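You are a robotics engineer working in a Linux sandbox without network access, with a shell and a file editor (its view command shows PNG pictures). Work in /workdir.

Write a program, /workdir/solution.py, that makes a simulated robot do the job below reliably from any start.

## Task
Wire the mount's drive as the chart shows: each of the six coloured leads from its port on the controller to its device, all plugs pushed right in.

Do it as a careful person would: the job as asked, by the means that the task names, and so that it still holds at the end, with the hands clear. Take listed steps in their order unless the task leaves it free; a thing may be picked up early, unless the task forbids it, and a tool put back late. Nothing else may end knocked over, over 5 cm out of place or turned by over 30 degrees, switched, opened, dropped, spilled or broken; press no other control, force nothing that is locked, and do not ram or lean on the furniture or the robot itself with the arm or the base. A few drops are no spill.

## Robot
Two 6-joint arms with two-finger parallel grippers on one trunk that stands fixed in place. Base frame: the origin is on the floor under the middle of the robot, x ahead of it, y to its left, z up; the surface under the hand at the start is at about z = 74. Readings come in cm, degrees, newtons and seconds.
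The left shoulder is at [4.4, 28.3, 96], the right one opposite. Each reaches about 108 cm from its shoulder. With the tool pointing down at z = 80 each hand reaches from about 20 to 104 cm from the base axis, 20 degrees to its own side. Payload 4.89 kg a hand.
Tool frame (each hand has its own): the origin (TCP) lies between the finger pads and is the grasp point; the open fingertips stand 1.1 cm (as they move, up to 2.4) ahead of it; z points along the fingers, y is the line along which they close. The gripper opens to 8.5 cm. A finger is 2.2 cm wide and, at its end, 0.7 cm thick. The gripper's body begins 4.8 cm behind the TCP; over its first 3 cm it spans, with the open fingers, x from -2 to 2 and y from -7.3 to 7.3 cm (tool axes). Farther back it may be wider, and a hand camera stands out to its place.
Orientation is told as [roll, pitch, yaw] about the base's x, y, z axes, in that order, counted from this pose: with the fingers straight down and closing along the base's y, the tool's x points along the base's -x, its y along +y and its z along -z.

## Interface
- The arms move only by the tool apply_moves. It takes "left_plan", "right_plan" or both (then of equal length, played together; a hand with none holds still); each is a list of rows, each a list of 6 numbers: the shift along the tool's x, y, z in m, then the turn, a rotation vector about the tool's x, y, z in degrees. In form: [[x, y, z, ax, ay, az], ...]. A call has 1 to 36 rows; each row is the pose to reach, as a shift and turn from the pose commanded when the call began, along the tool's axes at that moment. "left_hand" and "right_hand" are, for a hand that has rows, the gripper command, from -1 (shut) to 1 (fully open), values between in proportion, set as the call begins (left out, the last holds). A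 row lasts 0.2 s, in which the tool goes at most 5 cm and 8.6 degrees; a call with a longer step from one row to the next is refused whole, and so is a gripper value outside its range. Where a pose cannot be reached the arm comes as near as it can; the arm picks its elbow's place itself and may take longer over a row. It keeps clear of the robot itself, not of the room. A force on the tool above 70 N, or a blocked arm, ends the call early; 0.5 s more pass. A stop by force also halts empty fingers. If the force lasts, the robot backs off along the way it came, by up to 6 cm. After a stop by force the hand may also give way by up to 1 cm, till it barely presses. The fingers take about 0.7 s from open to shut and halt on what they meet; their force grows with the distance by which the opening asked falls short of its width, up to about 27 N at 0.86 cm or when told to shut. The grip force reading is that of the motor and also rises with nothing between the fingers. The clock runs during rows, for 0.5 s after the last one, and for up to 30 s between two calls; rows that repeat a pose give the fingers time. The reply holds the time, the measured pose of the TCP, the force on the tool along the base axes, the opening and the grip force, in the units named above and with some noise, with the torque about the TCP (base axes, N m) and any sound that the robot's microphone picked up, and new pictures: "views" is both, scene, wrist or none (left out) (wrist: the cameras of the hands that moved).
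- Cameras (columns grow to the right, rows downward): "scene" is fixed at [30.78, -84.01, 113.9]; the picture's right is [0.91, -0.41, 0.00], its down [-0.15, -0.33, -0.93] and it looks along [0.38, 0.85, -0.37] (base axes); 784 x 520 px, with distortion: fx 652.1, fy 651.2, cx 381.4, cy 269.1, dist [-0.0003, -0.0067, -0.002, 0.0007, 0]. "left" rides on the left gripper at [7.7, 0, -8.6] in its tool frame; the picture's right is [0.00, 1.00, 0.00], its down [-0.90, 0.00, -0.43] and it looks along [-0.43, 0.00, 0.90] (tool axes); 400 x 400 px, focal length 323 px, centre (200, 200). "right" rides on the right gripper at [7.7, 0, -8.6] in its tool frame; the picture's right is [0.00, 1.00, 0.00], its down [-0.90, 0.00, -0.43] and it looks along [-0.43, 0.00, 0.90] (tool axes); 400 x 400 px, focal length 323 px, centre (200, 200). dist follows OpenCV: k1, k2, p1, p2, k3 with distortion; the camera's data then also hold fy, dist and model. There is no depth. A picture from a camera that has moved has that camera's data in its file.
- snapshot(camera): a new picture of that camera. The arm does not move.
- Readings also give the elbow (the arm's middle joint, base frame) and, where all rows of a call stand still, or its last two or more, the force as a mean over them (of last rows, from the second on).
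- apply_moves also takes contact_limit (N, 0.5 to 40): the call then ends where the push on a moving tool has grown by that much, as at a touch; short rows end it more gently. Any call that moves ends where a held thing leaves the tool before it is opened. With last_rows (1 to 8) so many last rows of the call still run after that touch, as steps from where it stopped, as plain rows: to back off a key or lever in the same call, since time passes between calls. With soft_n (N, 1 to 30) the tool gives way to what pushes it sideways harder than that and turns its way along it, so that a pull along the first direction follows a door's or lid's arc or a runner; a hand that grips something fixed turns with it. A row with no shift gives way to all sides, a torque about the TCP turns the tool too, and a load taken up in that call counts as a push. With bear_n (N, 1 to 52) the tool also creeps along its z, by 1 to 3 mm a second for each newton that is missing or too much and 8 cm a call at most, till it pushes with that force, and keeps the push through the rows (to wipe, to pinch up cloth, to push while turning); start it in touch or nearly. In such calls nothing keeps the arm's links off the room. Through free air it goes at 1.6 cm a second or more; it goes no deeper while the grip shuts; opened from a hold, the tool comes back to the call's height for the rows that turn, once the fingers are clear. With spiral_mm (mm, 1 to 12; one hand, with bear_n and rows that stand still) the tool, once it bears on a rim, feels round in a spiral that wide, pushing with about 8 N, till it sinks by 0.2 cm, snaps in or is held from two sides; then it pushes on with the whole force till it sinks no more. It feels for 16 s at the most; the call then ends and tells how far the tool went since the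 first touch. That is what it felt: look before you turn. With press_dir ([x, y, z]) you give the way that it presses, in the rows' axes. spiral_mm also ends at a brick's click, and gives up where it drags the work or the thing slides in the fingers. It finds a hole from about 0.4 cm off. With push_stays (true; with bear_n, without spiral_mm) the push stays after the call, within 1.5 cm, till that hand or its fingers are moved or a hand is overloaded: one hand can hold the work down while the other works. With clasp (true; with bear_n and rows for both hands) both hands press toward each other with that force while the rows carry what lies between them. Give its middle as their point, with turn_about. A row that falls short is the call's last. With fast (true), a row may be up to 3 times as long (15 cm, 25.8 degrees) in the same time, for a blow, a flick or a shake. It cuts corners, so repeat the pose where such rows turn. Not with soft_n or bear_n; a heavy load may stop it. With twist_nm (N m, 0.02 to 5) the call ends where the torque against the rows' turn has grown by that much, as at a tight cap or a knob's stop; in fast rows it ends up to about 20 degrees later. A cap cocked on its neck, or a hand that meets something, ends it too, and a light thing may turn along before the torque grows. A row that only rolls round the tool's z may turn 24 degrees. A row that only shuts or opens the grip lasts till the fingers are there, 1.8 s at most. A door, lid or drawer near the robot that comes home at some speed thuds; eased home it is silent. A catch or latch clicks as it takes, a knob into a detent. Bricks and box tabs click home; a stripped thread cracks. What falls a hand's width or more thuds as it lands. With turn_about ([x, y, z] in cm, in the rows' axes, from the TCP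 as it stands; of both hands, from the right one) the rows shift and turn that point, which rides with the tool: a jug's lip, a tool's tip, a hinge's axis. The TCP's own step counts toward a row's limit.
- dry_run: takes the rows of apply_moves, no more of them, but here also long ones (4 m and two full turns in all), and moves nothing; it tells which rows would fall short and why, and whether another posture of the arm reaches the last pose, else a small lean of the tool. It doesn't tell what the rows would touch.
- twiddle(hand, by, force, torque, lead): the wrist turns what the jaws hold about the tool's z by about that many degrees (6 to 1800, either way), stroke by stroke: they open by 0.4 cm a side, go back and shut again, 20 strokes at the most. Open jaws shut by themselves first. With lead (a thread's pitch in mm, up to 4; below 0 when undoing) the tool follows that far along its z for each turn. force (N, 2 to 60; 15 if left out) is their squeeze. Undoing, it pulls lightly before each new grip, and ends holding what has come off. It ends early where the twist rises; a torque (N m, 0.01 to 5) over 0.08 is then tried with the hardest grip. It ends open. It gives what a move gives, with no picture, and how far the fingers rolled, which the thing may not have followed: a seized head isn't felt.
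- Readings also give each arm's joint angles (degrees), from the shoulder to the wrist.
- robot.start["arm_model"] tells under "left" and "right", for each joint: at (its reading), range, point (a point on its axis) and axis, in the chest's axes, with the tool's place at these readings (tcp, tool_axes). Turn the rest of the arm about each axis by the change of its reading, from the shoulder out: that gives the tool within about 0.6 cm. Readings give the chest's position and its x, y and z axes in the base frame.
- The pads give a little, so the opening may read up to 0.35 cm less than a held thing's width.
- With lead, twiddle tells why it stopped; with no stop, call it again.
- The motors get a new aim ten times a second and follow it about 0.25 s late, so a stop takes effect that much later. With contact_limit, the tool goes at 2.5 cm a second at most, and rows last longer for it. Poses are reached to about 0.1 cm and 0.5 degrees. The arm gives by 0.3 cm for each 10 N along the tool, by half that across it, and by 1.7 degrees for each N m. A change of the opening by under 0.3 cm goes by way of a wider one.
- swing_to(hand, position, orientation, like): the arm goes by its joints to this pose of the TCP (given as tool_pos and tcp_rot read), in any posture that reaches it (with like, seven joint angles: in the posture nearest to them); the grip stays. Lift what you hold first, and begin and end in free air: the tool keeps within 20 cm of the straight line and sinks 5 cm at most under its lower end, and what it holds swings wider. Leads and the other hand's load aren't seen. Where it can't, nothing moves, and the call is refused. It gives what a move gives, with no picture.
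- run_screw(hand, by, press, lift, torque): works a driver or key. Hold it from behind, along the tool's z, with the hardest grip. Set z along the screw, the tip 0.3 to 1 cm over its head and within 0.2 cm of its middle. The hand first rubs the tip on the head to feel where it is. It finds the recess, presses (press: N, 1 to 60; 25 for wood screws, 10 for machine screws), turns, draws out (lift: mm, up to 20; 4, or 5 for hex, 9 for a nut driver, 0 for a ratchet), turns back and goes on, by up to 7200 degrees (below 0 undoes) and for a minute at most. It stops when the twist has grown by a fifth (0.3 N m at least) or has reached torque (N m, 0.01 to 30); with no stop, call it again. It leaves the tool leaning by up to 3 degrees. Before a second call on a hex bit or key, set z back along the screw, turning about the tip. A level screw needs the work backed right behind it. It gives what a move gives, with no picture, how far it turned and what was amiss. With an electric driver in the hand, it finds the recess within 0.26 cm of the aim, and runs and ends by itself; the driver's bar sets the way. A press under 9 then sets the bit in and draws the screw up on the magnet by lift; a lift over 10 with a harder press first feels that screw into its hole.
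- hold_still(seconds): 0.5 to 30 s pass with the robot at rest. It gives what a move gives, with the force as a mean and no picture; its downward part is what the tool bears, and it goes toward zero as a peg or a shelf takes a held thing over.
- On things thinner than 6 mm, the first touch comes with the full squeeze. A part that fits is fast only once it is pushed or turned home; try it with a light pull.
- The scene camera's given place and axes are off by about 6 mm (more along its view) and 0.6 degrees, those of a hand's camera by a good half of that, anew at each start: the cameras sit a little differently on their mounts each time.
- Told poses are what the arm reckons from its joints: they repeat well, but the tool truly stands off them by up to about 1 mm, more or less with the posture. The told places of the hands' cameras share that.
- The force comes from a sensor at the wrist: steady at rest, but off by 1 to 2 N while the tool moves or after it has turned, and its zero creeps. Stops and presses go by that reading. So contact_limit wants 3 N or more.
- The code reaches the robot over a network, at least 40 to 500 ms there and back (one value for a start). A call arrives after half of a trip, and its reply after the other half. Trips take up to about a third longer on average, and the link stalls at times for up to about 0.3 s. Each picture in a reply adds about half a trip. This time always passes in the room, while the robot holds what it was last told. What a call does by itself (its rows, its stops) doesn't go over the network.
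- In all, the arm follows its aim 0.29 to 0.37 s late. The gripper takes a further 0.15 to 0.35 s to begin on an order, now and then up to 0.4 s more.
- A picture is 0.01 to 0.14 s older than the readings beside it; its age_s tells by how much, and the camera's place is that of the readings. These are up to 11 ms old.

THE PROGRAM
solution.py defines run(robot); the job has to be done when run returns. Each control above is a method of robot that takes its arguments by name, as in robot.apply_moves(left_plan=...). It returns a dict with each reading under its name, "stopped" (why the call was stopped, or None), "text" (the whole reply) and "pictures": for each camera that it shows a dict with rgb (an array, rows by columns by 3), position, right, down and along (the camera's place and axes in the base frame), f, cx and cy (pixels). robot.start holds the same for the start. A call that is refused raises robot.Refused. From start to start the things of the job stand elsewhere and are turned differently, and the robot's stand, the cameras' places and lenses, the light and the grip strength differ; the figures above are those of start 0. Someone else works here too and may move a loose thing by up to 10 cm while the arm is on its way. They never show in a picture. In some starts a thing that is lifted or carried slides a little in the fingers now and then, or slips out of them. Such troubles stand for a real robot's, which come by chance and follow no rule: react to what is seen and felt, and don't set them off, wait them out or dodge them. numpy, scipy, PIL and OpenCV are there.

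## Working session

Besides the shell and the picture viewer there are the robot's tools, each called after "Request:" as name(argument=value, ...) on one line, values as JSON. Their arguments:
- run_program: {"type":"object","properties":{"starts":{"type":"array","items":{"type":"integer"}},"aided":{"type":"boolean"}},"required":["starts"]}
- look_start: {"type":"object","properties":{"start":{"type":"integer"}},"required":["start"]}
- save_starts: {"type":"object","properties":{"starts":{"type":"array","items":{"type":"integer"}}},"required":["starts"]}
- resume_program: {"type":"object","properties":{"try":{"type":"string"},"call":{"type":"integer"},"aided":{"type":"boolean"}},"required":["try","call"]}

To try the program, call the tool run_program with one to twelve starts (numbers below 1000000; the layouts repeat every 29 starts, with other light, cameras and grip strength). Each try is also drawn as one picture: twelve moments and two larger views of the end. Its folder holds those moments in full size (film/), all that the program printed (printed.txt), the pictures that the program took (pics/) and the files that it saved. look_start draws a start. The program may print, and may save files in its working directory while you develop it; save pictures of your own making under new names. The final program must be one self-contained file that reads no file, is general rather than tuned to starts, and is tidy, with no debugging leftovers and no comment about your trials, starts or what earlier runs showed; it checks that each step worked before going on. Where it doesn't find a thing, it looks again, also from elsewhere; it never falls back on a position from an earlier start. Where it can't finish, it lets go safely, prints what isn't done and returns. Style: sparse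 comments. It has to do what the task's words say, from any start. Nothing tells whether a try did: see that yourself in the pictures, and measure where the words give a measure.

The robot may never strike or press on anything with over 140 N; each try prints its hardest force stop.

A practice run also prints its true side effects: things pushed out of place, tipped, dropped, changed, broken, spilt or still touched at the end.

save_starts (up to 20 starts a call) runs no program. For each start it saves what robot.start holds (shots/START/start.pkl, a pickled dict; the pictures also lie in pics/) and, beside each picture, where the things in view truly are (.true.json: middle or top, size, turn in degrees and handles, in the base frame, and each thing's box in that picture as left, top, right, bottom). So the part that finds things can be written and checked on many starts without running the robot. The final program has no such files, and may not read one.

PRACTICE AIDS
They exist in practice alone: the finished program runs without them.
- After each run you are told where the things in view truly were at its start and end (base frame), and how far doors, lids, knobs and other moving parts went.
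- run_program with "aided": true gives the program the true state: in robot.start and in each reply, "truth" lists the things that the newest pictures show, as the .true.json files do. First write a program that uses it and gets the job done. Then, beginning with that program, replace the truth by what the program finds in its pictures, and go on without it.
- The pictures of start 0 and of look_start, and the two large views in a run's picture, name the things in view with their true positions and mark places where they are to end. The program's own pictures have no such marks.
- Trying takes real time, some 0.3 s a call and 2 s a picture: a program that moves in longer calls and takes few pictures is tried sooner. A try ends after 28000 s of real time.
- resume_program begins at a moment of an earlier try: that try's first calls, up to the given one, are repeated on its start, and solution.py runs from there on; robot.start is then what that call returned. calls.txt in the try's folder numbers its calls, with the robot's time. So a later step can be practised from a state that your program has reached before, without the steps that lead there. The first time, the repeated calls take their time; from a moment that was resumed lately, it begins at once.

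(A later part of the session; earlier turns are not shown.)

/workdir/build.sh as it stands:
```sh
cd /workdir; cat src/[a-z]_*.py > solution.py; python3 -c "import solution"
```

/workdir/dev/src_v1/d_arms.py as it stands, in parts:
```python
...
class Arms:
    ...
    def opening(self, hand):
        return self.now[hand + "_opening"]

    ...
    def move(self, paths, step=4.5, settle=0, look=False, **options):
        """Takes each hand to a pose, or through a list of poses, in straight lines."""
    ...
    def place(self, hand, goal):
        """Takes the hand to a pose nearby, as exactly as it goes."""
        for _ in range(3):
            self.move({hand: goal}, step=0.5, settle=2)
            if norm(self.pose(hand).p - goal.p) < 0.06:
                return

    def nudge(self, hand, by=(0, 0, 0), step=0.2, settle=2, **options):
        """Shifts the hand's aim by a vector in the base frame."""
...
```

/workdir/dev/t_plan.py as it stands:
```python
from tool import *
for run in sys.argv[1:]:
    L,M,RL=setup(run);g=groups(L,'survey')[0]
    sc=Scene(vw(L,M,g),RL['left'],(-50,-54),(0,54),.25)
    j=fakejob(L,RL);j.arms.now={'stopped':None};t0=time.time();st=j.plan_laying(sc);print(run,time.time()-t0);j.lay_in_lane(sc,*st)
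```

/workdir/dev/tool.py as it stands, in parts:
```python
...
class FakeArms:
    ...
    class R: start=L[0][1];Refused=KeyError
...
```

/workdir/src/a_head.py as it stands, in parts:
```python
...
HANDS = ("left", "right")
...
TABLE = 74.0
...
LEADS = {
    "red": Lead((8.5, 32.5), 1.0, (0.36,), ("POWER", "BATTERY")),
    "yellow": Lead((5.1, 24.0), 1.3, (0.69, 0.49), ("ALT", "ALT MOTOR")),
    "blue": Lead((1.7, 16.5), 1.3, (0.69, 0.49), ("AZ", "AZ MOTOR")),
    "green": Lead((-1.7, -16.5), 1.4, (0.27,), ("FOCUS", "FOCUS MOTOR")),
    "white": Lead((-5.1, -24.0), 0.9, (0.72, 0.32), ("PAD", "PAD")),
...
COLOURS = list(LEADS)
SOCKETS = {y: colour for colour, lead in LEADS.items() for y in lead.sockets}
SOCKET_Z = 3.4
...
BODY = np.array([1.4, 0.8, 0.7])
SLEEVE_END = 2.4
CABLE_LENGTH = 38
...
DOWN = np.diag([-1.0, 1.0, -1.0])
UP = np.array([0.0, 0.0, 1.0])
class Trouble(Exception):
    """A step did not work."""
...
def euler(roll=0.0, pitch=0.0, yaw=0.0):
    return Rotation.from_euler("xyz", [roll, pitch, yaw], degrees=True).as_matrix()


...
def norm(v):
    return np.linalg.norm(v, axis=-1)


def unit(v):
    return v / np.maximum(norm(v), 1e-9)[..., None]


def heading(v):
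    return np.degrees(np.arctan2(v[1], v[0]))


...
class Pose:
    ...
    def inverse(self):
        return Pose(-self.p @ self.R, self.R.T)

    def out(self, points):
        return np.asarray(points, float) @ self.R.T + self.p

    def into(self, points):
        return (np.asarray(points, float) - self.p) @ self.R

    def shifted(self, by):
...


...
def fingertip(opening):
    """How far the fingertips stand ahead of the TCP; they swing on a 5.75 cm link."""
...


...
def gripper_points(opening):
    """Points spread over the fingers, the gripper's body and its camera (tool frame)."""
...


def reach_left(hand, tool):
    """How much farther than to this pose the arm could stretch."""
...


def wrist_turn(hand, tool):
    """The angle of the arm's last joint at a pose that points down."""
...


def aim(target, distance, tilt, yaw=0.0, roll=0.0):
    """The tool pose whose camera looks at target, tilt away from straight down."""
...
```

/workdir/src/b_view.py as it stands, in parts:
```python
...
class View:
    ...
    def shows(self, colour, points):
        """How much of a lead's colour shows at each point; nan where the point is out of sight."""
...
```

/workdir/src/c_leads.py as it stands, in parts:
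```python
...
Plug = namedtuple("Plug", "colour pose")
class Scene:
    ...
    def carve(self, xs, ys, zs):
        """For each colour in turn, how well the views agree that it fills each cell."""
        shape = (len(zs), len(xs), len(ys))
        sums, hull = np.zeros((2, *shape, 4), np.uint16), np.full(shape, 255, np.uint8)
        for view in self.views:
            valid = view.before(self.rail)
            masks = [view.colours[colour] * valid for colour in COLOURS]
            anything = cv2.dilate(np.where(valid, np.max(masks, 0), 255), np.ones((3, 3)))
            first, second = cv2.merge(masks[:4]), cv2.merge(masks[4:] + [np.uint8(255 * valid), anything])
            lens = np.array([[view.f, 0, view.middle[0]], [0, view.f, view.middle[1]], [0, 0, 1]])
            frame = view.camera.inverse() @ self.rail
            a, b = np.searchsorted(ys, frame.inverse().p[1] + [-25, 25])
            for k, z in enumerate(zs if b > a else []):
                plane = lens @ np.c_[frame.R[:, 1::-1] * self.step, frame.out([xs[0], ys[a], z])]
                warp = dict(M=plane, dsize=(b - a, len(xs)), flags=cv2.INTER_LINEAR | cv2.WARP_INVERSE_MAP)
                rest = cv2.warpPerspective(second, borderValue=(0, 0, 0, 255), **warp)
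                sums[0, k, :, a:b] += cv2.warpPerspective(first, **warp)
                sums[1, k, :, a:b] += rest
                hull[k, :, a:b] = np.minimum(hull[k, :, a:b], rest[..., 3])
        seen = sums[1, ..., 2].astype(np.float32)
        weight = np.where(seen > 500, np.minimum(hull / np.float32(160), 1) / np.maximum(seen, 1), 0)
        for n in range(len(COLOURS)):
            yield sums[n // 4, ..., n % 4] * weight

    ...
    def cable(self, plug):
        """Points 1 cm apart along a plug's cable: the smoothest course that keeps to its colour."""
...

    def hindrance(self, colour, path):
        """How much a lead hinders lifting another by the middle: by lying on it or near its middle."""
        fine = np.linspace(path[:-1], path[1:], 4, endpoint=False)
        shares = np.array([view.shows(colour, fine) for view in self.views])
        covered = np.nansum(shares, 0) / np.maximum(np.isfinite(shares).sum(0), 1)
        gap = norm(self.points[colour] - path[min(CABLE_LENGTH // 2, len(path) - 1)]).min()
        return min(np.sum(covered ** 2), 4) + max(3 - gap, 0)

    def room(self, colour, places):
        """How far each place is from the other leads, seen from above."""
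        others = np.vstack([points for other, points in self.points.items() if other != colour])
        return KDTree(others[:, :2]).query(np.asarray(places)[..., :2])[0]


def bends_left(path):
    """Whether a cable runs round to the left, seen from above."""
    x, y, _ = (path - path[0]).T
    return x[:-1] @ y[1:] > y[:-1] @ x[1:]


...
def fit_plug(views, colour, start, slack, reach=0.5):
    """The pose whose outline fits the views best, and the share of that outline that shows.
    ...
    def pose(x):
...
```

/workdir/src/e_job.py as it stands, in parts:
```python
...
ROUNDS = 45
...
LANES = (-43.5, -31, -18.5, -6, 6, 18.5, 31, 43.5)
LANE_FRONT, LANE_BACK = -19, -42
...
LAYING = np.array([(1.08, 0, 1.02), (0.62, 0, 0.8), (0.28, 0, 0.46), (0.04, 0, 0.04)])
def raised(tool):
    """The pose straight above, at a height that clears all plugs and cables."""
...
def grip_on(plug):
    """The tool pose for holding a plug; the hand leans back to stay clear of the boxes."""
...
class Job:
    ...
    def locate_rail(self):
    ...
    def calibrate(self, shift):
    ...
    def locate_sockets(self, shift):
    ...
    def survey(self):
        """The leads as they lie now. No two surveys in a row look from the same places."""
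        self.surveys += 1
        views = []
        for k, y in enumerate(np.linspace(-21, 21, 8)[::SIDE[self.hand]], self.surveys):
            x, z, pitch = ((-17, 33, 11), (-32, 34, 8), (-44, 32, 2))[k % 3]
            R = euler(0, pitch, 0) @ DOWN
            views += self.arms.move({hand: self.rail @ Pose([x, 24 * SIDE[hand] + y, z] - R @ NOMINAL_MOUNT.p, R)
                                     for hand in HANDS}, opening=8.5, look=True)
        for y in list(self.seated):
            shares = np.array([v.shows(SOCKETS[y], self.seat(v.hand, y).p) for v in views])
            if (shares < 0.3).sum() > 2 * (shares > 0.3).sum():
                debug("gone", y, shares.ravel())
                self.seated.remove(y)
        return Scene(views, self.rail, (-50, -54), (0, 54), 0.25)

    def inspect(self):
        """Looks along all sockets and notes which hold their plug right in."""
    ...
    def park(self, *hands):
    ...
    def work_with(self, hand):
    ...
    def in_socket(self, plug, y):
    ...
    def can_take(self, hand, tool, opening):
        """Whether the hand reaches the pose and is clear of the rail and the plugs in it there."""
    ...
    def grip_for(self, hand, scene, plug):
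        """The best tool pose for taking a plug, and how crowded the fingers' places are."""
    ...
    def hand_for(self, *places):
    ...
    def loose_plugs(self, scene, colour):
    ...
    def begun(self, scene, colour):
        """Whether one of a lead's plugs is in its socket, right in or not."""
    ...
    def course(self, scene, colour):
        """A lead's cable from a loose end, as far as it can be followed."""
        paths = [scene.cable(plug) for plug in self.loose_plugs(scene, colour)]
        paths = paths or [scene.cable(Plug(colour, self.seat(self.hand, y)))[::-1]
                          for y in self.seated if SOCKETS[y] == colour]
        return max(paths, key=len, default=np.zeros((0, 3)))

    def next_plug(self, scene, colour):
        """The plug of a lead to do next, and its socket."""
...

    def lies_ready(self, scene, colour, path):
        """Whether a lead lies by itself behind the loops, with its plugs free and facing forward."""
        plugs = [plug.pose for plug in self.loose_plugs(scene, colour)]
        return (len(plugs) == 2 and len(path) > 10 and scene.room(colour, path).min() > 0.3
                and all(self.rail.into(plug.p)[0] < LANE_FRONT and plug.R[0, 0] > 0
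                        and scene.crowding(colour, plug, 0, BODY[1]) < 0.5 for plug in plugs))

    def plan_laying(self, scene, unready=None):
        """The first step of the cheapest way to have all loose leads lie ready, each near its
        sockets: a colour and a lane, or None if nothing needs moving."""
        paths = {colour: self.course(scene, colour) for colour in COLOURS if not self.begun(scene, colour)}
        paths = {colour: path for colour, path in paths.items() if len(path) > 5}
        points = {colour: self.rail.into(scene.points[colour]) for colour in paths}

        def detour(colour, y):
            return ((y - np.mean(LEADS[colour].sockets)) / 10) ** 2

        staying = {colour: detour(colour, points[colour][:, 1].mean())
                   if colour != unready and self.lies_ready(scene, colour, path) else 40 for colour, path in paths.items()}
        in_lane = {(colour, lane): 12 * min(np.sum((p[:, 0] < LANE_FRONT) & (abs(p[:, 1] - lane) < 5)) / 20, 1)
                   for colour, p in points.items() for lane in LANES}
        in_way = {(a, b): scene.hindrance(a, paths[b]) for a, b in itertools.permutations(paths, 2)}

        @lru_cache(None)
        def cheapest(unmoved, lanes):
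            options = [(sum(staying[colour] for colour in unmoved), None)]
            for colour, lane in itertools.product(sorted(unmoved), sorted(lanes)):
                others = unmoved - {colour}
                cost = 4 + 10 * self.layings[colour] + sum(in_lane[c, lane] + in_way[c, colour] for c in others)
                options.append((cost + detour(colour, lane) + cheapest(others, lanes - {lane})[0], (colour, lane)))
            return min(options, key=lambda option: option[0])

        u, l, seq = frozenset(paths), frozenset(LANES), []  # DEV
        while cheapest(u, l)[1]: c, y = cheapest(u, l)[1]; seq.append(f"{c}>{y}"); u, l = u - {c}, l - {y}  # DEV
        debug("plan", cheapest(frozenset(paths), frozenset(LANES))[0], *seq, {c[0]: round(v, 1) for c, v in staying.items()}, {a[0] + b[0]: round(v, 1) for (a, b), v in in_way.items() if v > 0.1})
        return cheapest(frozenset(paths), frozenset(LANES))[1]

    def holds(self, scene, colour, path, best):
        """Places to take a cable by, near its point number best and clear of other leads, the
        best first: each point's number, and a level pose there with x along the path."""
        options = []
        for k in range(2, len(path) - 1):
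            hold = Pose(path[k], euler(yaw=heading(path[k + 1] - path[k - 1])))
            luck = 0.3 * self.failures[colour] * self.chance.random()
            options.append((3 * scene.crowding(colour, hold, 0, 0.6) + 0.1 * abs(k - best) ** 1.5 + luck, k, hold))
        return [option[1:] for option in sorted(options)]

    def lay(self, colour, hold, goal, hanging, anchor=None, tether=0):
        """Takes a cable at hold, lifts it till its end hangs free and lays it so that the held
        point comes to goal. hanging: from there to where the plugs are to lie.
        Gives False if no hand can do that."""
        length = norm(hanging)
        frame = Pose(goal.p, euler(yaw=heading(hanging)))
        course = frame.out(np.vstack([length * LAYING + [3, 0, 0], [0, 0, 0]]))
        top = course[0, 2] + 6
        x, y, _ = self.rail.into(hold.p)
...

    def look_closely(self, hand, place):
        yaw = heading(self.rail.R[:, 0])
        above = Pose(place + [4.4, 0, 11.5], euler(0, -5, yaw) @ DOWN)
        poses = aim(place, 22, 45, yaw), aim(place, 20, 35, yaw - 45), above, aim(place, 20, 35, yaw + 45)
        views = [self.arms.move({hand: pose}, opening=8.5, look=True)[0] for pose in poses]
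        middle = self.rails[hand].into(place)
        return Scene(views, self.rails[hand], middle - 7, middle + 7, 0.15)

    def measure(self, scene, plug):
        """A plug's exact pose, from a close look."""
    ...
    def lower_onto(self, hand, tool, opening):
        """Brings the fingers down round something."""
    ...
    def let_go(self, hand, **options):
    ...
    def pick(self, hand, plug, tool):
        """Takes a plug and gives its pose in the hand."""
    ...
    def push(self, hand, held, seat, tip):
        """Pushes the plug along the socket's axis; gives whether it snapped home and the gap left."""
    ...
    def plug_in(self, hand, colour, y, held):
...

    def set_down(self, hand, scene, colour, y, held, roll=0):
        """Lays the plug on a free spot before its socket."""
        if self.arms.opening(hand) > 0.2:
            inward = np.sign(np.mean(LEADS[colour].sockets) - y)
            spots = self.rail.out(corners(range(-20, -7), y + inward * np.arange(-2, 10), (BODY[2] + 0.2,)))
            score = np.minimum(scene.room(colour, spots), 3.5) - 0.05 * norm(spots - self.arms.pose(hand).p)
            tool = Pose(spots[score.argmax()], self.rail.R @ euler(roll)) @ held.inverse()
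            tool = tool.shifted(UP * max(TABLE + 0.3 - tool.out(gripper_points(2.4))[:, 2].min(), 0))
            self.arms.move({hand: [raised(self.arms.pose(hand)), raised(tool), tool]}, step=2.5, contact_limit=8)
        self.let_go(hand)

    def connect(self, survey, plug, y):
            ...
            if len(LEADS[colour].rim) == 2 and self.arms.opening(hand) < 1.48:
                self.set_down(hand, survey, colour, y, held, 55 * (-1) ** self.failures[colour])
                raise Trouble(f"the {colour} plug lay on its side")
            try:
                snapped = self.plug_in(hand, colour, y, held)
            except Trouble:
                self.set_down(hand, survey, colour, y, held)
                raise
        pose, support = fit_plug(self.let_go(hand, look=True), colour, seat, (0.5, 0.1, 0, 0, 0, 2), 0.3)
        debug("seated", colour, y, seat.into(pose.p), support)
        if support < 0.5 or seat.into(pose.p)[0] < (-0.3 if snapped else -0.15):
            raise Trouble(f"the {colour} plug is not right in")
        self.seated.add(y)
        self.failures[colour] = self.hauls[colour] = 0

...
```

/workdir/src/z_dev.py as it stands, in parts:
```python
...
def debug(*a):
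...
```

View /workdir/v/a.png

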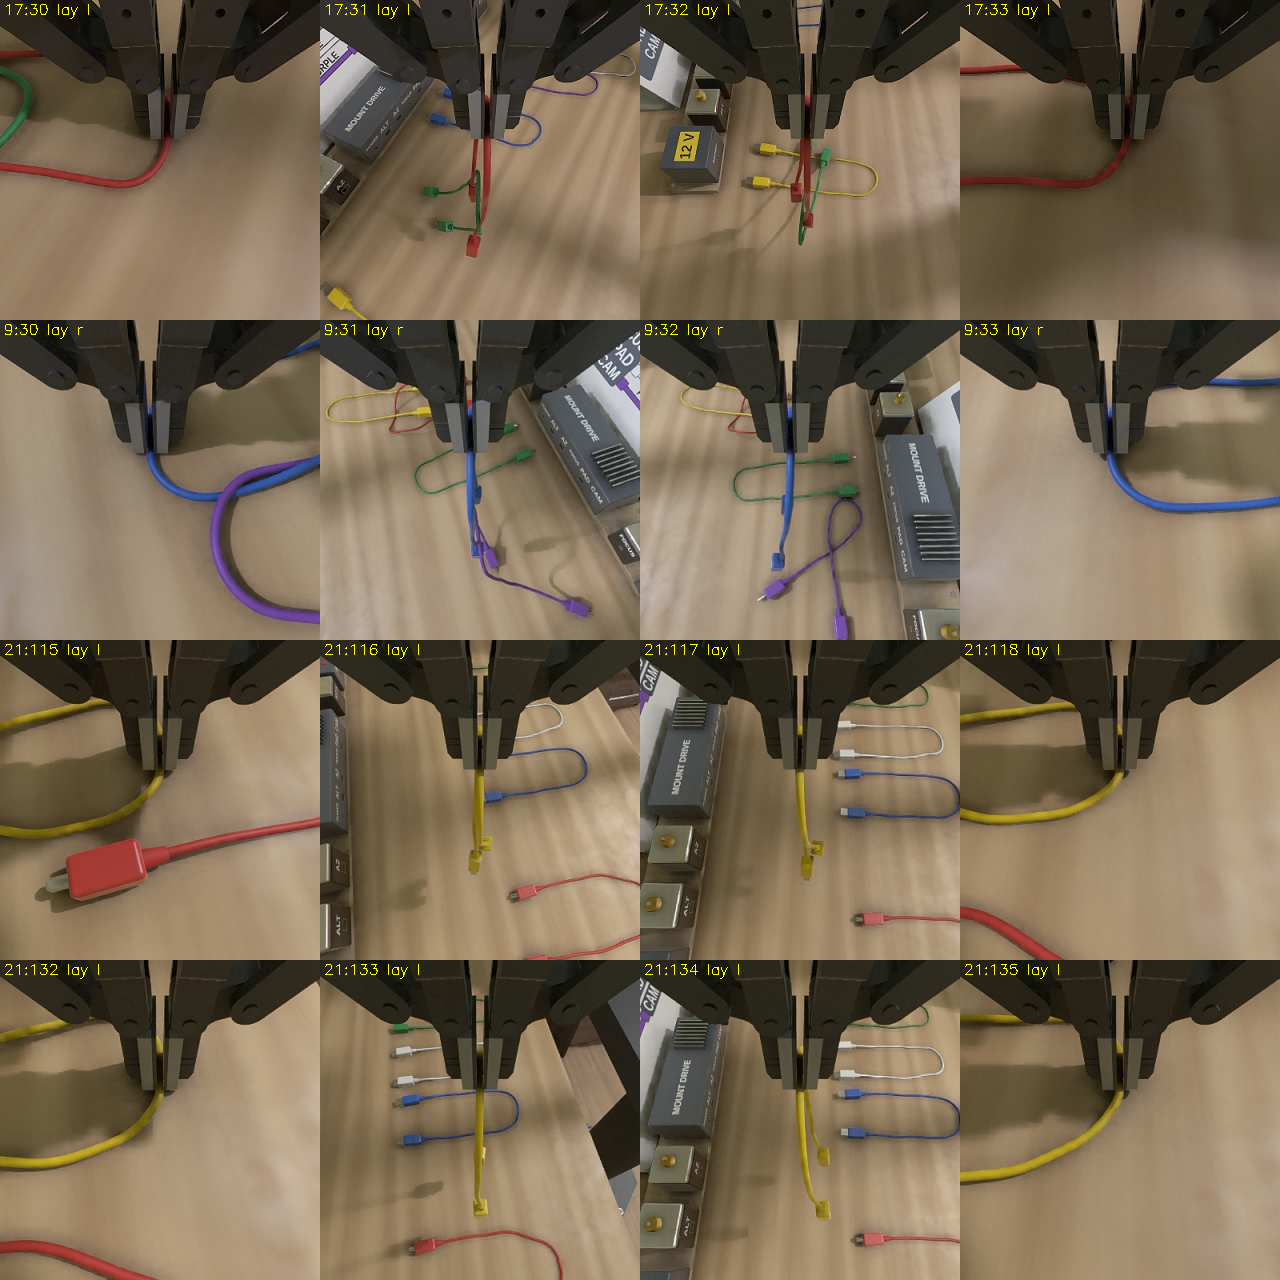

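```bash
cd /workdir; python3 - <<'E'
s=open('src/c_leads.py').read()
a=s.index('    def hindrance');b=s.index('    def room')
s=s[:a]+'''    def hindrance(self, colour, own, path):
        """How much a lead, whose cable is own, hinders lifting the cable path by its middle. It may
        lie near that middle, or on top; where its bend lies on top, it is likely to be carried off."""
        fine = np.linspace(path[:-1], path[1:], 4, endpoint=False).reshape(-1, 3)
        shares = np.array([view.shows(colour, fine) for view in self.views])
        covered = (np.nansum(shares, 0) / np.maximum(np.isfinite(shares).sum(0), 1)) ** 2
        from_bend = KDTree(own).query(fine)[1] - CABLE_LENGTH / 2
        gap = norm(self.points[colour] - middle_of(path)).min()
        return covered @ (1 + 7 * np.exp(-(from_bend / 9) ** 2)) / max(covered.sum(), 0.8) + 2 * max(1.5 - gap, 0)

'''+s[b:]
s=s.replace('''def bends_left''','''def middle_of(path):
    return path[min(CABLE_LENGTH // 2, len(path) - 1)]


def bends_left''')
s=s.replace("/ np.maximum(seen, 1), 0)","/ (seen + 60), 0)")
open('src/c_leads.py','w').write(s)
s=open('src/e_job.py').read()
s=s.replace("((-17, 33, 11), (-32, 34, 8), (-44, 32, 2))","((-17, 33, 11), (-33, 34, 14), (-44, 32, 2))")
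s=s.replace('''        paths = paths or [scene.cable(Plug(colour, self.seat(self.hand, y)))[::-1]
                          for y in self.seated if SOCKETS[y] == colour]
        return max(paths, key=len, default=np.zeros((0, 3)))
''','''        for y in self.seated & set(LEADS[colour].sockets):
            if not paths:
                path = scene.cable(Plug(colour, self.seat(self.hand, y)))
                paths = [np.vstack([path, *[path[-1:]] * (CABLE_LENGTH - len(path))])[::-1]]
        return max(paths, key=len, default=np.zeros((0, 3)))
''')
a=s.index('    def lies_ready');b=s.index('        @lru_cache(None)')
s=s[:a]+'''    def lies_ready(self, scene, colour, paths):
        """Whether a lead lies by itself behind the loops, with its plugs free and facing forward."""
        plugs = [plug.pose for plug in self.loose_plugs(scene, colour)]
        return (len(plugs) == 2
                and all(norm(paths[colour][:, None, :2] - paths[other][:, :2]).min() > 0.7 for other in paths if other != colour)
                and all(self.rail.into(plug.p)[0] < LANE_FRONT and plug.R[0, 0] > 0
                        and scene.crowding(colour, plug, 0, BODY[1]) < 0.5 for plug in plugs))

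    def plan_laying(self, scene, unready=None):
        """The first step of the cheapest way to have all loose leads lie ready, each near its
        sockets: a colour and a lane, or None if nothing needs moving."""
        paths = {colour: self.course(scene, colour) for colour in COLOURS if not self.begun(scene, colour)}
        paths = {colour: path for colour, path in paths.items() if len(path) > 5}
        staying, moving, in_lane = {}, {}, {}
        for colour, path in paths.items():
            x, y, _ = self.rail.into(scene.points[colour]).T
            home = np.mean(LEADS[colour].sockets)
            ready = colour != unready and self.lies_ready(scene, colour, paths)
            staying[colour] = ((y.mean() - home) / 10) ** 2 if ready else 45
            for lane in LANES:
                tops = self.lifted(middle_of(path), 23), self.lifted(self.rail.out([0, lane, 0]), 23)
                too_far = min(reach_left(self.hand_for(*tops), Pose(p, DOWN)) for p in tops) < 3
                moving[colour, lane] = 4 + 7 * self.layings[colour] + ((lane - home) / 10) ** 2 + 100 * too_far
                in_lane[colour, lane] = 12 * min(np.sum((x < LANE_FRONT) & (abs(y - lane) < 5.5)) / 20, 1)
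        in_way = {(a, b): scene.hindrance(a, paths[a], paths[b]) for a, b in itertools.permutations(paths, 2)}

'''+s[b:]
s=s.replace('''                cost = 4 + 10 * self.layings[colour] + sum(in_lane[c, lane] + in_way[c, colour] for c in others)
                options.append((cost + detour(colour, lane) + cheapest''','''                cost = moving[colour, lane] + sum(in_lane[other, lane] + in_way[other, colour] for other in others)
                options.append((cost + cheapest''')
s=s.replace('''        for k in range(2, len(path) - 1):
            hold''','''        for k in 2 + np.flatnonzero(norm(path[2:-1] - path[1:-2])):
            hold''')
a=s.index('    def lay(self');b=s.index('    def look_closely')
s=s[:a]+'''    def lifted(self, point, length):
        """Where a cable that is taken at point goes up to, so that this length of it hangs free."""
        x, y, _ = self.rail.into(point)
        return self.rail.out([min(x + 0.4 * length, -14), y, length + 6])

    def lay(self, colour, hold, goal, hanging, anchor=None, tether=0):
        """Takes a cable at hold, lifts it till its end hangs free and lays it so that the held
        point comes to goal, keeping within tether of anchor. hanging: from goal to where the
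        plugs are to lie. Gives False if no hand can do that."""
        length = norm(hanging)
        top = self.lifted(hold.p, length)
        course = Pose(goal.p, euler(yaw=heading(hanging))).out(length * LAYING + [3, 0, 0])
        course = np.vstack([hold.p + 2 * UP, top, [*course[0, :2], top[2]], course, goal.p])
        if anchor is not None:
            course = anchor + unit(course - anchor) * np.minimum(norm(course - anchor), tether)[:, None]
        course = np.vstack([[*hold.p[:2], max(hold.p[2] - 0.9, TABLE + 0.05)], course]) + fingertip(1) * UP
        options = []
        for hand, flip in itertools.product(HANDS, (0, 180)):
            tools = [Pose(p, (hold if k < 3 else goal).R @ euler(yaw=flip) @ DOWN) for k, p in enumerate(course)]
            turns = [wrist_turn(hand, tool) for tool in tools]
            if np.ptp(turns) < 175 and all(self.can_take(hand, tool, 2.0) for tool in tools):
                options.append((0.1 * max(map(abs, turns)) - min(reach_left(hand, tool) for tool in tools), hand, tools))
        if not options:
            return False
        _, hand, tools = min(options, key=lambda option: option[0])
        debug("lay", colour, hand, self.rail.into([hold.p, goal.p]).round(1).tolist(), round(heading(-tools[0].R[:, 0])), round(heading(-tools[-1].R[:, 0])), length)
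        self.work_with(hand)
        self.lower_onto(hand, tools[0], 2.0)
        self.arms.nudge(hand, opening=0)
        for path, options in ((tools[1:3], {"contact_limit": 8}), (tools[3:4], {}), (tools[4:], {})):
            if not 0.12 < self.arms.opening(hand) < 0.6 or self.arms.now["stopped"]:
                debug("cable", self.arms.opening(hand))
                self.arms.move({hand: tools[1]}, step=1.5, contact_limit=8)
                self.let_go(hand)
                raise Trouble(f"the {colour} lead could not be lifted")
            self.arms.move({hand: path}, step=1.5, settle=2, look=True, **options)  # DEV look
        self.let_go(hand)
        return True

    def lay_in_lane(self, scene, colour, lane):
        self.layings[colour] += 1
        path = self.course(scene, colour)
        goal = self.rail @ Pose([LANE_BACK, lane, 0.4], euler(yaw=-90 if bends_left(path) else 90))
        for k, hold in self.holds(scene, colour, path, CABLE_LENGTH // 2):
            if self.lay(colour, hold, goal, (max(k, CABLE_LENGTH - k) + 4) * self.rail.R[:, 0]):
                return
        raise Trouble(f"the {colour} lead is out of reach")

    def lay_end(self, scene, colour):
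        """Lays the loose end of a lead that has one plug in where there is most room for it."""
        taken, empty = sorted(LEADS[colour].sockets, key=lambda y: y not in self.seated)
        anchor, side = self.seat(self.hand, taken).out([-SLEEVE_END, 0, 0]), np.sign(empty - taken)
        goals = [self.rail @ Pose([x, taken + side * y, 0.4], euler(yaw=180 + side * yaw))
                 for x, y, yaw in itertools.product(range(-34, -9, 2), range(-8, 24, 2), (50, 75, 100))]
        for k, hold in self.holds(scene, colour, self.course(scene, colour)[:24], 4):
            plugs, behind = np.array([goal.out([[-k - SLEEVE_END, 0, 0], [5, 0, 0]]) for goal in goals]).swapaxes(0, 1)
            slack = CABLE_LENGTH - k - 10 - norm(behind - anchor)
            x, y, _ = self.rail.into(plugs).T
            costs = (np.maximum(4.5 - scene.room(colour, plugs), 0) + np.maximum(-slack, 0.1 * slack)
                     + np.maximum(x + 12, 0) + 0.03 * abs(y - empty) + 0.03 * abs(x + 24))
            goal = goals[costs.argmin()]
            if self.lay(colour, hold, goal, -(k + 4) * goal.R[:, 0], anchor, CABLE_LENGTH - k - 3):
                return
        raise Trouble(f"the {colour} lead cannot be laid free")

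'''+s[b:]
s=s.replace("poses = aim(place, 22, 45, yaw), aim(place, 20, 35, yaw - 45), above, aim(place, 20, 35, yaw + 45)","poses = aim(place, 20, 35, yaw - 45), aim(place, 22, 45, yaw), aim(place, 20, 35, yaw + 45), above")
a=s.index('    def set_down');b=s.index('        pose, support = fit_plug(self.let_go')
s=s[:a]+'''    def set_down(self, hand, place, held, rolls=(0,)):
        """Lays the plug back at its place, turned about its axis by the first roll that can be done."""
        tools = [Pose(place.p + 0.2 * UP, place.R @ euler(roll)) @ held.inverse() for roll in (*rolls, 0)]
        tools = [tool.shifted(UP * max(TABLE + 0.3 - tool.out(gripper_points(2.4))[:, 2].min(), 0)) for tool in tools]
        tool = next((tool for tool in tools if self.can_take(hand, tool, 2.4)), tools[-1])
        if self.arms.opening(hand) > 0.2:
            self.arms.move({hand: [raised(self.arms.pose(hand)), raised(tool), tool]}, step=2.5, contact_limit=8)
        self.let_go(hand)

    def connect(self, survey, plug, y):
        colour = plug.colour
        hand = self.hand_for(plug.pose.p, self.rail.out([-6, y, SOCKET_Z]))
        seat = self.seat(hand, y)
        self.work_with(hand)
        scene = self.look_closely(hand, plug.pose.p)
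        plug = self.measure(scene, plug)
        if self.in_socket(plug, y):
            held = self.pick(hand, plug, grip_on(plug.pose))
            snapped, _ = self.push(hand, held, seat, np.inf)
        else:
            tool, crowding = self.grip_for(hand, scene, plug)
            debug("crowding", crowding)
            if crowding > 0.5 + 0.25 * self.failures[colour]:
                self.free(survey, colour)
            held = self.pick(hand, plug, tool)
            if len(LEADS[colour].rim) == 2 and self.arms.opening(hand) < 1.48:
                self.set_down(hand, tool @ held, held, (55, -55)[::(-1) ** self.failures[colour]])
                raise Trouble(f"the {colour} plug lay on its side")
            try:
                snapped = self.plug_in(hand, colour, y, held)
            except Trouble:
                self.set_down(hand, tool @ held, held)
                raise
'''+s[b:]
a=s.index('        self.failures[colour] = self.hauls')
s=s[:a]+'''        self.failures[colour] = 0

    def free(self, scene, colour):
        """Lays a lead anew because its plug cannot be taken, and gives this attempt up."""
        if self.begun(scene, colour):
            self.lay_end(scene, colour)
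        elif step := self.plan_laying(scene, colour):
            self.lay_in_lane(scene, *step)
        raise Trouble(f"the {colour} plug did not lie free")

    def next_lead(self, scene):
        """A lead that is begun comes first, then the innermost; one that keeps failing waits."""
        def cost(colour):
            aside = min((abs(self.rail.into(plug.pose.p)[1]) for plug in scene.plugs[colour]), default=100)
            return self.failures[colour] // 3 - 1.5 * self.begun(scene, colour) + aside / 100
        return min((colour for y, colour in SOCKETS.items() if y not in self.seated), key=cost)

    def wire(self):
        for _ in range(ROUNDS):
            scene = self.survey()
            colour = self.next_lead(scene)
            try:
                if step := not self.begun(scene, colour) and self.plan_laying(scene):
                    colour, lane = step
                    self.lay_in_lane(scene, colour, lane)
                elif self.failures[colour] % 3 == 2:
                    self.free(scene, colour)
                else:
                    self.connect(scene, *self.next_plug(scene, colour))
            except Trouble as trouble:
                debug("TROUBLE", trouble)
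                self.failures[colour] += 1
            if len(self.seated) == len(SOCKETS):
                self.inspect()
                if len(self.seated) == len(SOCKETS):
                    return


def run(robot):
    job = Job(robot)
    job.locate_rail()
    job.calibrate(0)
    job.locate_sockets(0)
    job.wire()
    print(len(job.seated))
    job.park(*HANDS)
'''
open('src/e_job.py','w').write(s)
open('src/y_exp.py','w').write('''

def _wire(self):
    scene = self.survey()
    path = self.course(scene, "yellow")
    k, hold = self.holds(scene, "yellow", path, 19)[0]
    goal = self.rail @ Pose([-25, 48, 0.4], euler(yaw=(-90 if bends_left(path) else 90) + 90))
    debug(self.lay("yellow", hold, goal, -23 * self.rail.R[:, 1]))
    scene = self.survey()
    plug = max(scene.plugs["yellow"][:2], key=lambda p: p.pose.p[0])
    self.connect(scene, plug, 24.0)
Job.wire = _wire
''')
E
sh build.sh; cd dev; sed -i "s/groups(L,'survey')\[0\]/groups(L,'survey')[0][:8]/" t_plan.py; python3 t_plan.py 010_start{5,9,17,21,24,10} | grep -v cable
```

```text
plan 39.040 green>-43.5 red>31 blue>6 purple>-18.5 white>-6 yellow>18.5 {'r': 45, 'y': 45, 'b': 45, 'g': 45, 'w': 45, 'p': 45} {'ry': 1.7, 'yr': 1.1, 'bw': 4.2, 'bp': 6.8}
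010_start5 0.6696438789367676
lay green right [[-27.4, 6.8, 0.3], [-42.0, -43.5, 0.4]] 82 90 23.000
plan 38.953 white>-31 purple>-43.5 blue>-6 green>-18.5 yellow>6 red>18.5 {'r': 45, 'y': 45, 'b': 45, 'g': 45, 'w': 45, 'p': 45} {'yr': 3.4, 'bw': 0.3, 'bp': 2.8, 'pb': 7.2}
010_start9 0.6474437713623047
lay white right [[-26.5, -36.3, 0.3], [-42.0, -31.0, 0.4]] -82 -90 23.000
plan 37.468 purple>-43.5 yellow>31 green>-18.5 red>18.5 blue>6 white>-6 {'r': 45, 'y': 45, 'b': 45, 'g': 45, 'w': 45, 'p': 45} {'rg': 2.1, 'bw': 6.7, 'bp': 0.6, 'gr': 7.7, 'wp': 1.1}
010_start17 0.6478919982910156
lay purple right [[-30.0, -24.6, 0.0], [-42.0, -43.5, 0.4]] -66 -90 23.000
plan 36.692 purple>-43.5 yellow>31 red>18.5 green>-18.5 blue>6 white>-6 {'r': 45, 'y': 45, 'b': 45, 'g': 45, 'w': 45, 'p': 45} {'ry': 2.9, 'rg': 3.4, 'yr': 7.9, 'bw': 3.1}
010_start21 0.6462490558624268
lay purple right [[-29.8, -25.2, 0.2], [-42.0, -43.5, 0.4]] -68 -90 23.000
plan 38.495 purple>-43.5 green>6 blue>-6 red>18.5 white>-18.5 yellow>31 {'r': 45, 'y': 45, 'b': 45, 'g': 45, 'w': 45, 'p': 45} {'bg': 0.2, 'bw': 5.1, 'bp': 1.1, 'gb': 4.8, 'wb': 0.4, 'pb': 6.1, 'pg': 6.1}
010_start24 0.6090073585510254
lay purple right [[-25.2, -9.2, 1.0], [-42.0, -43.5, 0.4]] -92 -90 24.000
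plan 37.464 blue>-6 green>6 white>-31 purple>-18.5 yellow>31 red>18.5 {'r': 45, 'y': 45, 'b': 45, 'g': 45, 'w': 45, 'p': 45} {'ry': 3.4, 'yr': 7.9, 'bw': 6.3, 'bp': 0.3, 'wp': 3.7}
010_start10 0.6428189277648926
lay blue right [[-29.6, -6.2, 0.0], [-42.0, -6.0, 0.4]] 82 90 23.000
```

Request:
run_program(starts=[1], aided=true)

```text
start 1: the program ran to its end; ended at 185 s after 65 calls; force stops 0; side effects: none; picture: runs/011_start1/film.png
truly, at the start (base frame, cm): red lead middle [60.9, 11.0, 74.3]; red plug middle [72.5, 16.3, 74.7], turned -72.0 degrees; red plug middle [71.6, 9.0, 74.7], turned -78.0 degrees; yellow lead middle [54.6, 28.5, 74.3]; yellow plug middle [66.1, 25.3, 74.7], turned -121.0 degrees; yellow plug middle [62.8, 19.8, 74.7], turned -121.0 degrees; blue lead middle [57.2, -11.5, 74.3]; blue plug middle [69.0, -10.6, 74.7], turned -101.0 degrees; blue plug middle [67.8, -16.9, 74.7], turned -101.0 degrees; green lead middle [60.0, -0.8, 74.3]; green plug middle [69.7, 3.4, 74.7], turned -87.0 degrees; green plug middle [72.8, -0.8, 74.7], turned -82.0 degrees; white lead middle [54.5, -41.9, 74.3]; white plug middle [62.7, -33.5, 74.7], turned -60.0 degrees; white plug middle [65.9, -39.1, 74.7], turned -60.0 degrees; purple lead middle [59.8, -24.2, 74.3]
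truly, at the end (base frame, cm): red lead middle [60.9, 11.0, 74.3]; red plug middle [72.5, 16.3, 74.7], turned -72.0 degrees; red plug middle [71.6, 9.0, 74.7], turned -78.0 degrees; yellow lead middle [64.2, 26.3, 75.3]; yellow plug middle [48.9, 22.1, 74.7], turned -51.0 degrees; yellow plug middle [78.2, 18.0, 77.4], turned 90.0 degrees; blue lead middle [57.2, -11.5, 74.3]; blue plug middle [69.0, -10.6, 74.7], turned -101.0 degrees; blue plug middle [67.8, -16.9, 74.7], turned -101.0 degrees; green lead middle [60.0, -0.8, 74.3]; green plug middle [69.7, 3.4, 74.7], turned -87.0 degrees; green plug middle [72.8, -0.8, 74.7], turned -82.0 degrees; white lead middle [54.5, -41.9, 74.3]; white plug middle [62.7, -33.5, 74.7], turned -60.0 degrees; white plug middle [65.9, -39.1, 74.7], turned -60.0 degrees; purple lead middle [59.8, -24.2, 74.3]
1
```

```bash
cd /workdir; tail -n +6 runs/011_start1/log.txt | cut -c1-200
```

```text
[26] lay yellow left [[-31.7, 38.1, 0.1], [-25.0, 48.0, 0.4]] -114 0 23.000
[35] True
[48] measure yellow [-20.61  29.79   0.69] [ -3.   -0.1 -91. ] 0.96 [-20.61  29.79   0.69] [ 75.7  -0.3 -91.1] 0.94
[48] crowding 0.000
[51] held 1.590 [-0.14  0.    2.13] [-0.02  0.   -0.02] -0.848 0.842 0.977
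[52] held 1.590 [-0.14  0.    2.13] [-0.    0.   -0.04] 0.034 0.821 1.000
[60] push True -0.074 [12.31 -1.33 -1.23]
[64] seated yellow 24.000 [ 0.07 -0.03 -0.  ] 0.861
[65] real 200.360 cpu 5.429 MB 257
```

```bash
cd /workdir; rm src/y_exp.py; python3 - <<'E'
s=open('src/c_leads.py').read()
s=s.replace("covered = (np.nansum(shares, 0) / np.maximum(np.isfinite(shares).sum(0), 1)) ** 2","covered = (np.sum(shares > 0.7, 0) / np.maximum(np.isfinite(shares).sum(0), 1)) ** 2")
open('src/c_leads.py','w').write(s)
s=open('src/e_job.py').read()
s=s.replace('''        goal = self.rail @ Pose([LANE_BACK, lane, 0.4], euler(yaw=-90 if bends_left(path) else 90))
        for k, hold in self.holds(scene, colour, path, CABLE_LENGTH // 2):
''','''        yaws = (-90, 90) if bends_left(path) else (90, -90)
        for (k, hold), yaw in itertools.product(self.holds(scene, colour, path, CABLE_LENGTH // 2), yaws):
            goal = self.rail @ Pose([LANE_BACK, lane, 0.4], euler(yaw=yaw))
''')
open('src/e_job.py','w').write(s)
E
sh build.sh; cd dev; python3 t_plan.py 010_start{5,9,17,21,24,10} | grep plan; free -m
```

```text
plan 39.040 green>-43.5 red>31 blue>6 purple>-18.5 white>-6 yellow>18.5 {'r': 45, 'y': 45, 'b': 45, 'g': 45, 'w': 45, 'p': 45} {'ry': 0.4, 'yr': 1.1, 'bp': 6.9}
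plan 38.688 white>-31 purple>-43.5 blue>-6 green>-18.5 yellow>6 red>18.5 {'r': 45, 'y': 45, 'b': 45, 'g': 45, 'w': 45, 'p': 45} {'yr': 3.4, 'bp': 2.8, 'pb': 7.2}
plan 36.899 purple>-43.5 green>-18.5 red>18.5 blue>6 white>-6 yellow>31 {'r': 45, 'y': 45, 'b': 45, 'g': 45, 'w': 45, 'p': 45} {'rg': 2.1, 'gr': 7.7, 'wp': 1.1}
plan 36.622 purple>-43.5 yellow>31 red>18.5 green>-18.5 blue>6 white>-6 {'r': 45, 'y': 45, 'b': 45, 'g': 45, 'w': 45, 'p': 45} {'ry': 2.9, 'rg': 2.1, 'yr': 7.9}
plan 38.232 purple>-43.5 red>18.5 yellow>31 green>6 blue>-6 white>-18.5 {'r': 45, 'y': 45, 'b': 45, 'g': 45, 'w': 45, 'p': 45} {'bp': 1.1, 'gb': 6.0, 'wb': 0.4, 'pb': 6.1, 'pg': 6.4}
plan 37.239 blue>-6 green>6 white>-31 purple>-18.5 yellow>31 red>18.5 {'r': 45, 'y': 45, 'b': 45, 'g': 45, 'w': 45, 'p': 45} {'ry': 3.2, 'yr': 7.9, 'wp': 3.7}
               total        used        free      shared  buff/cache   available
Mem:            3984         340        3215          13         660        3644
Swap:              0           0           0
```

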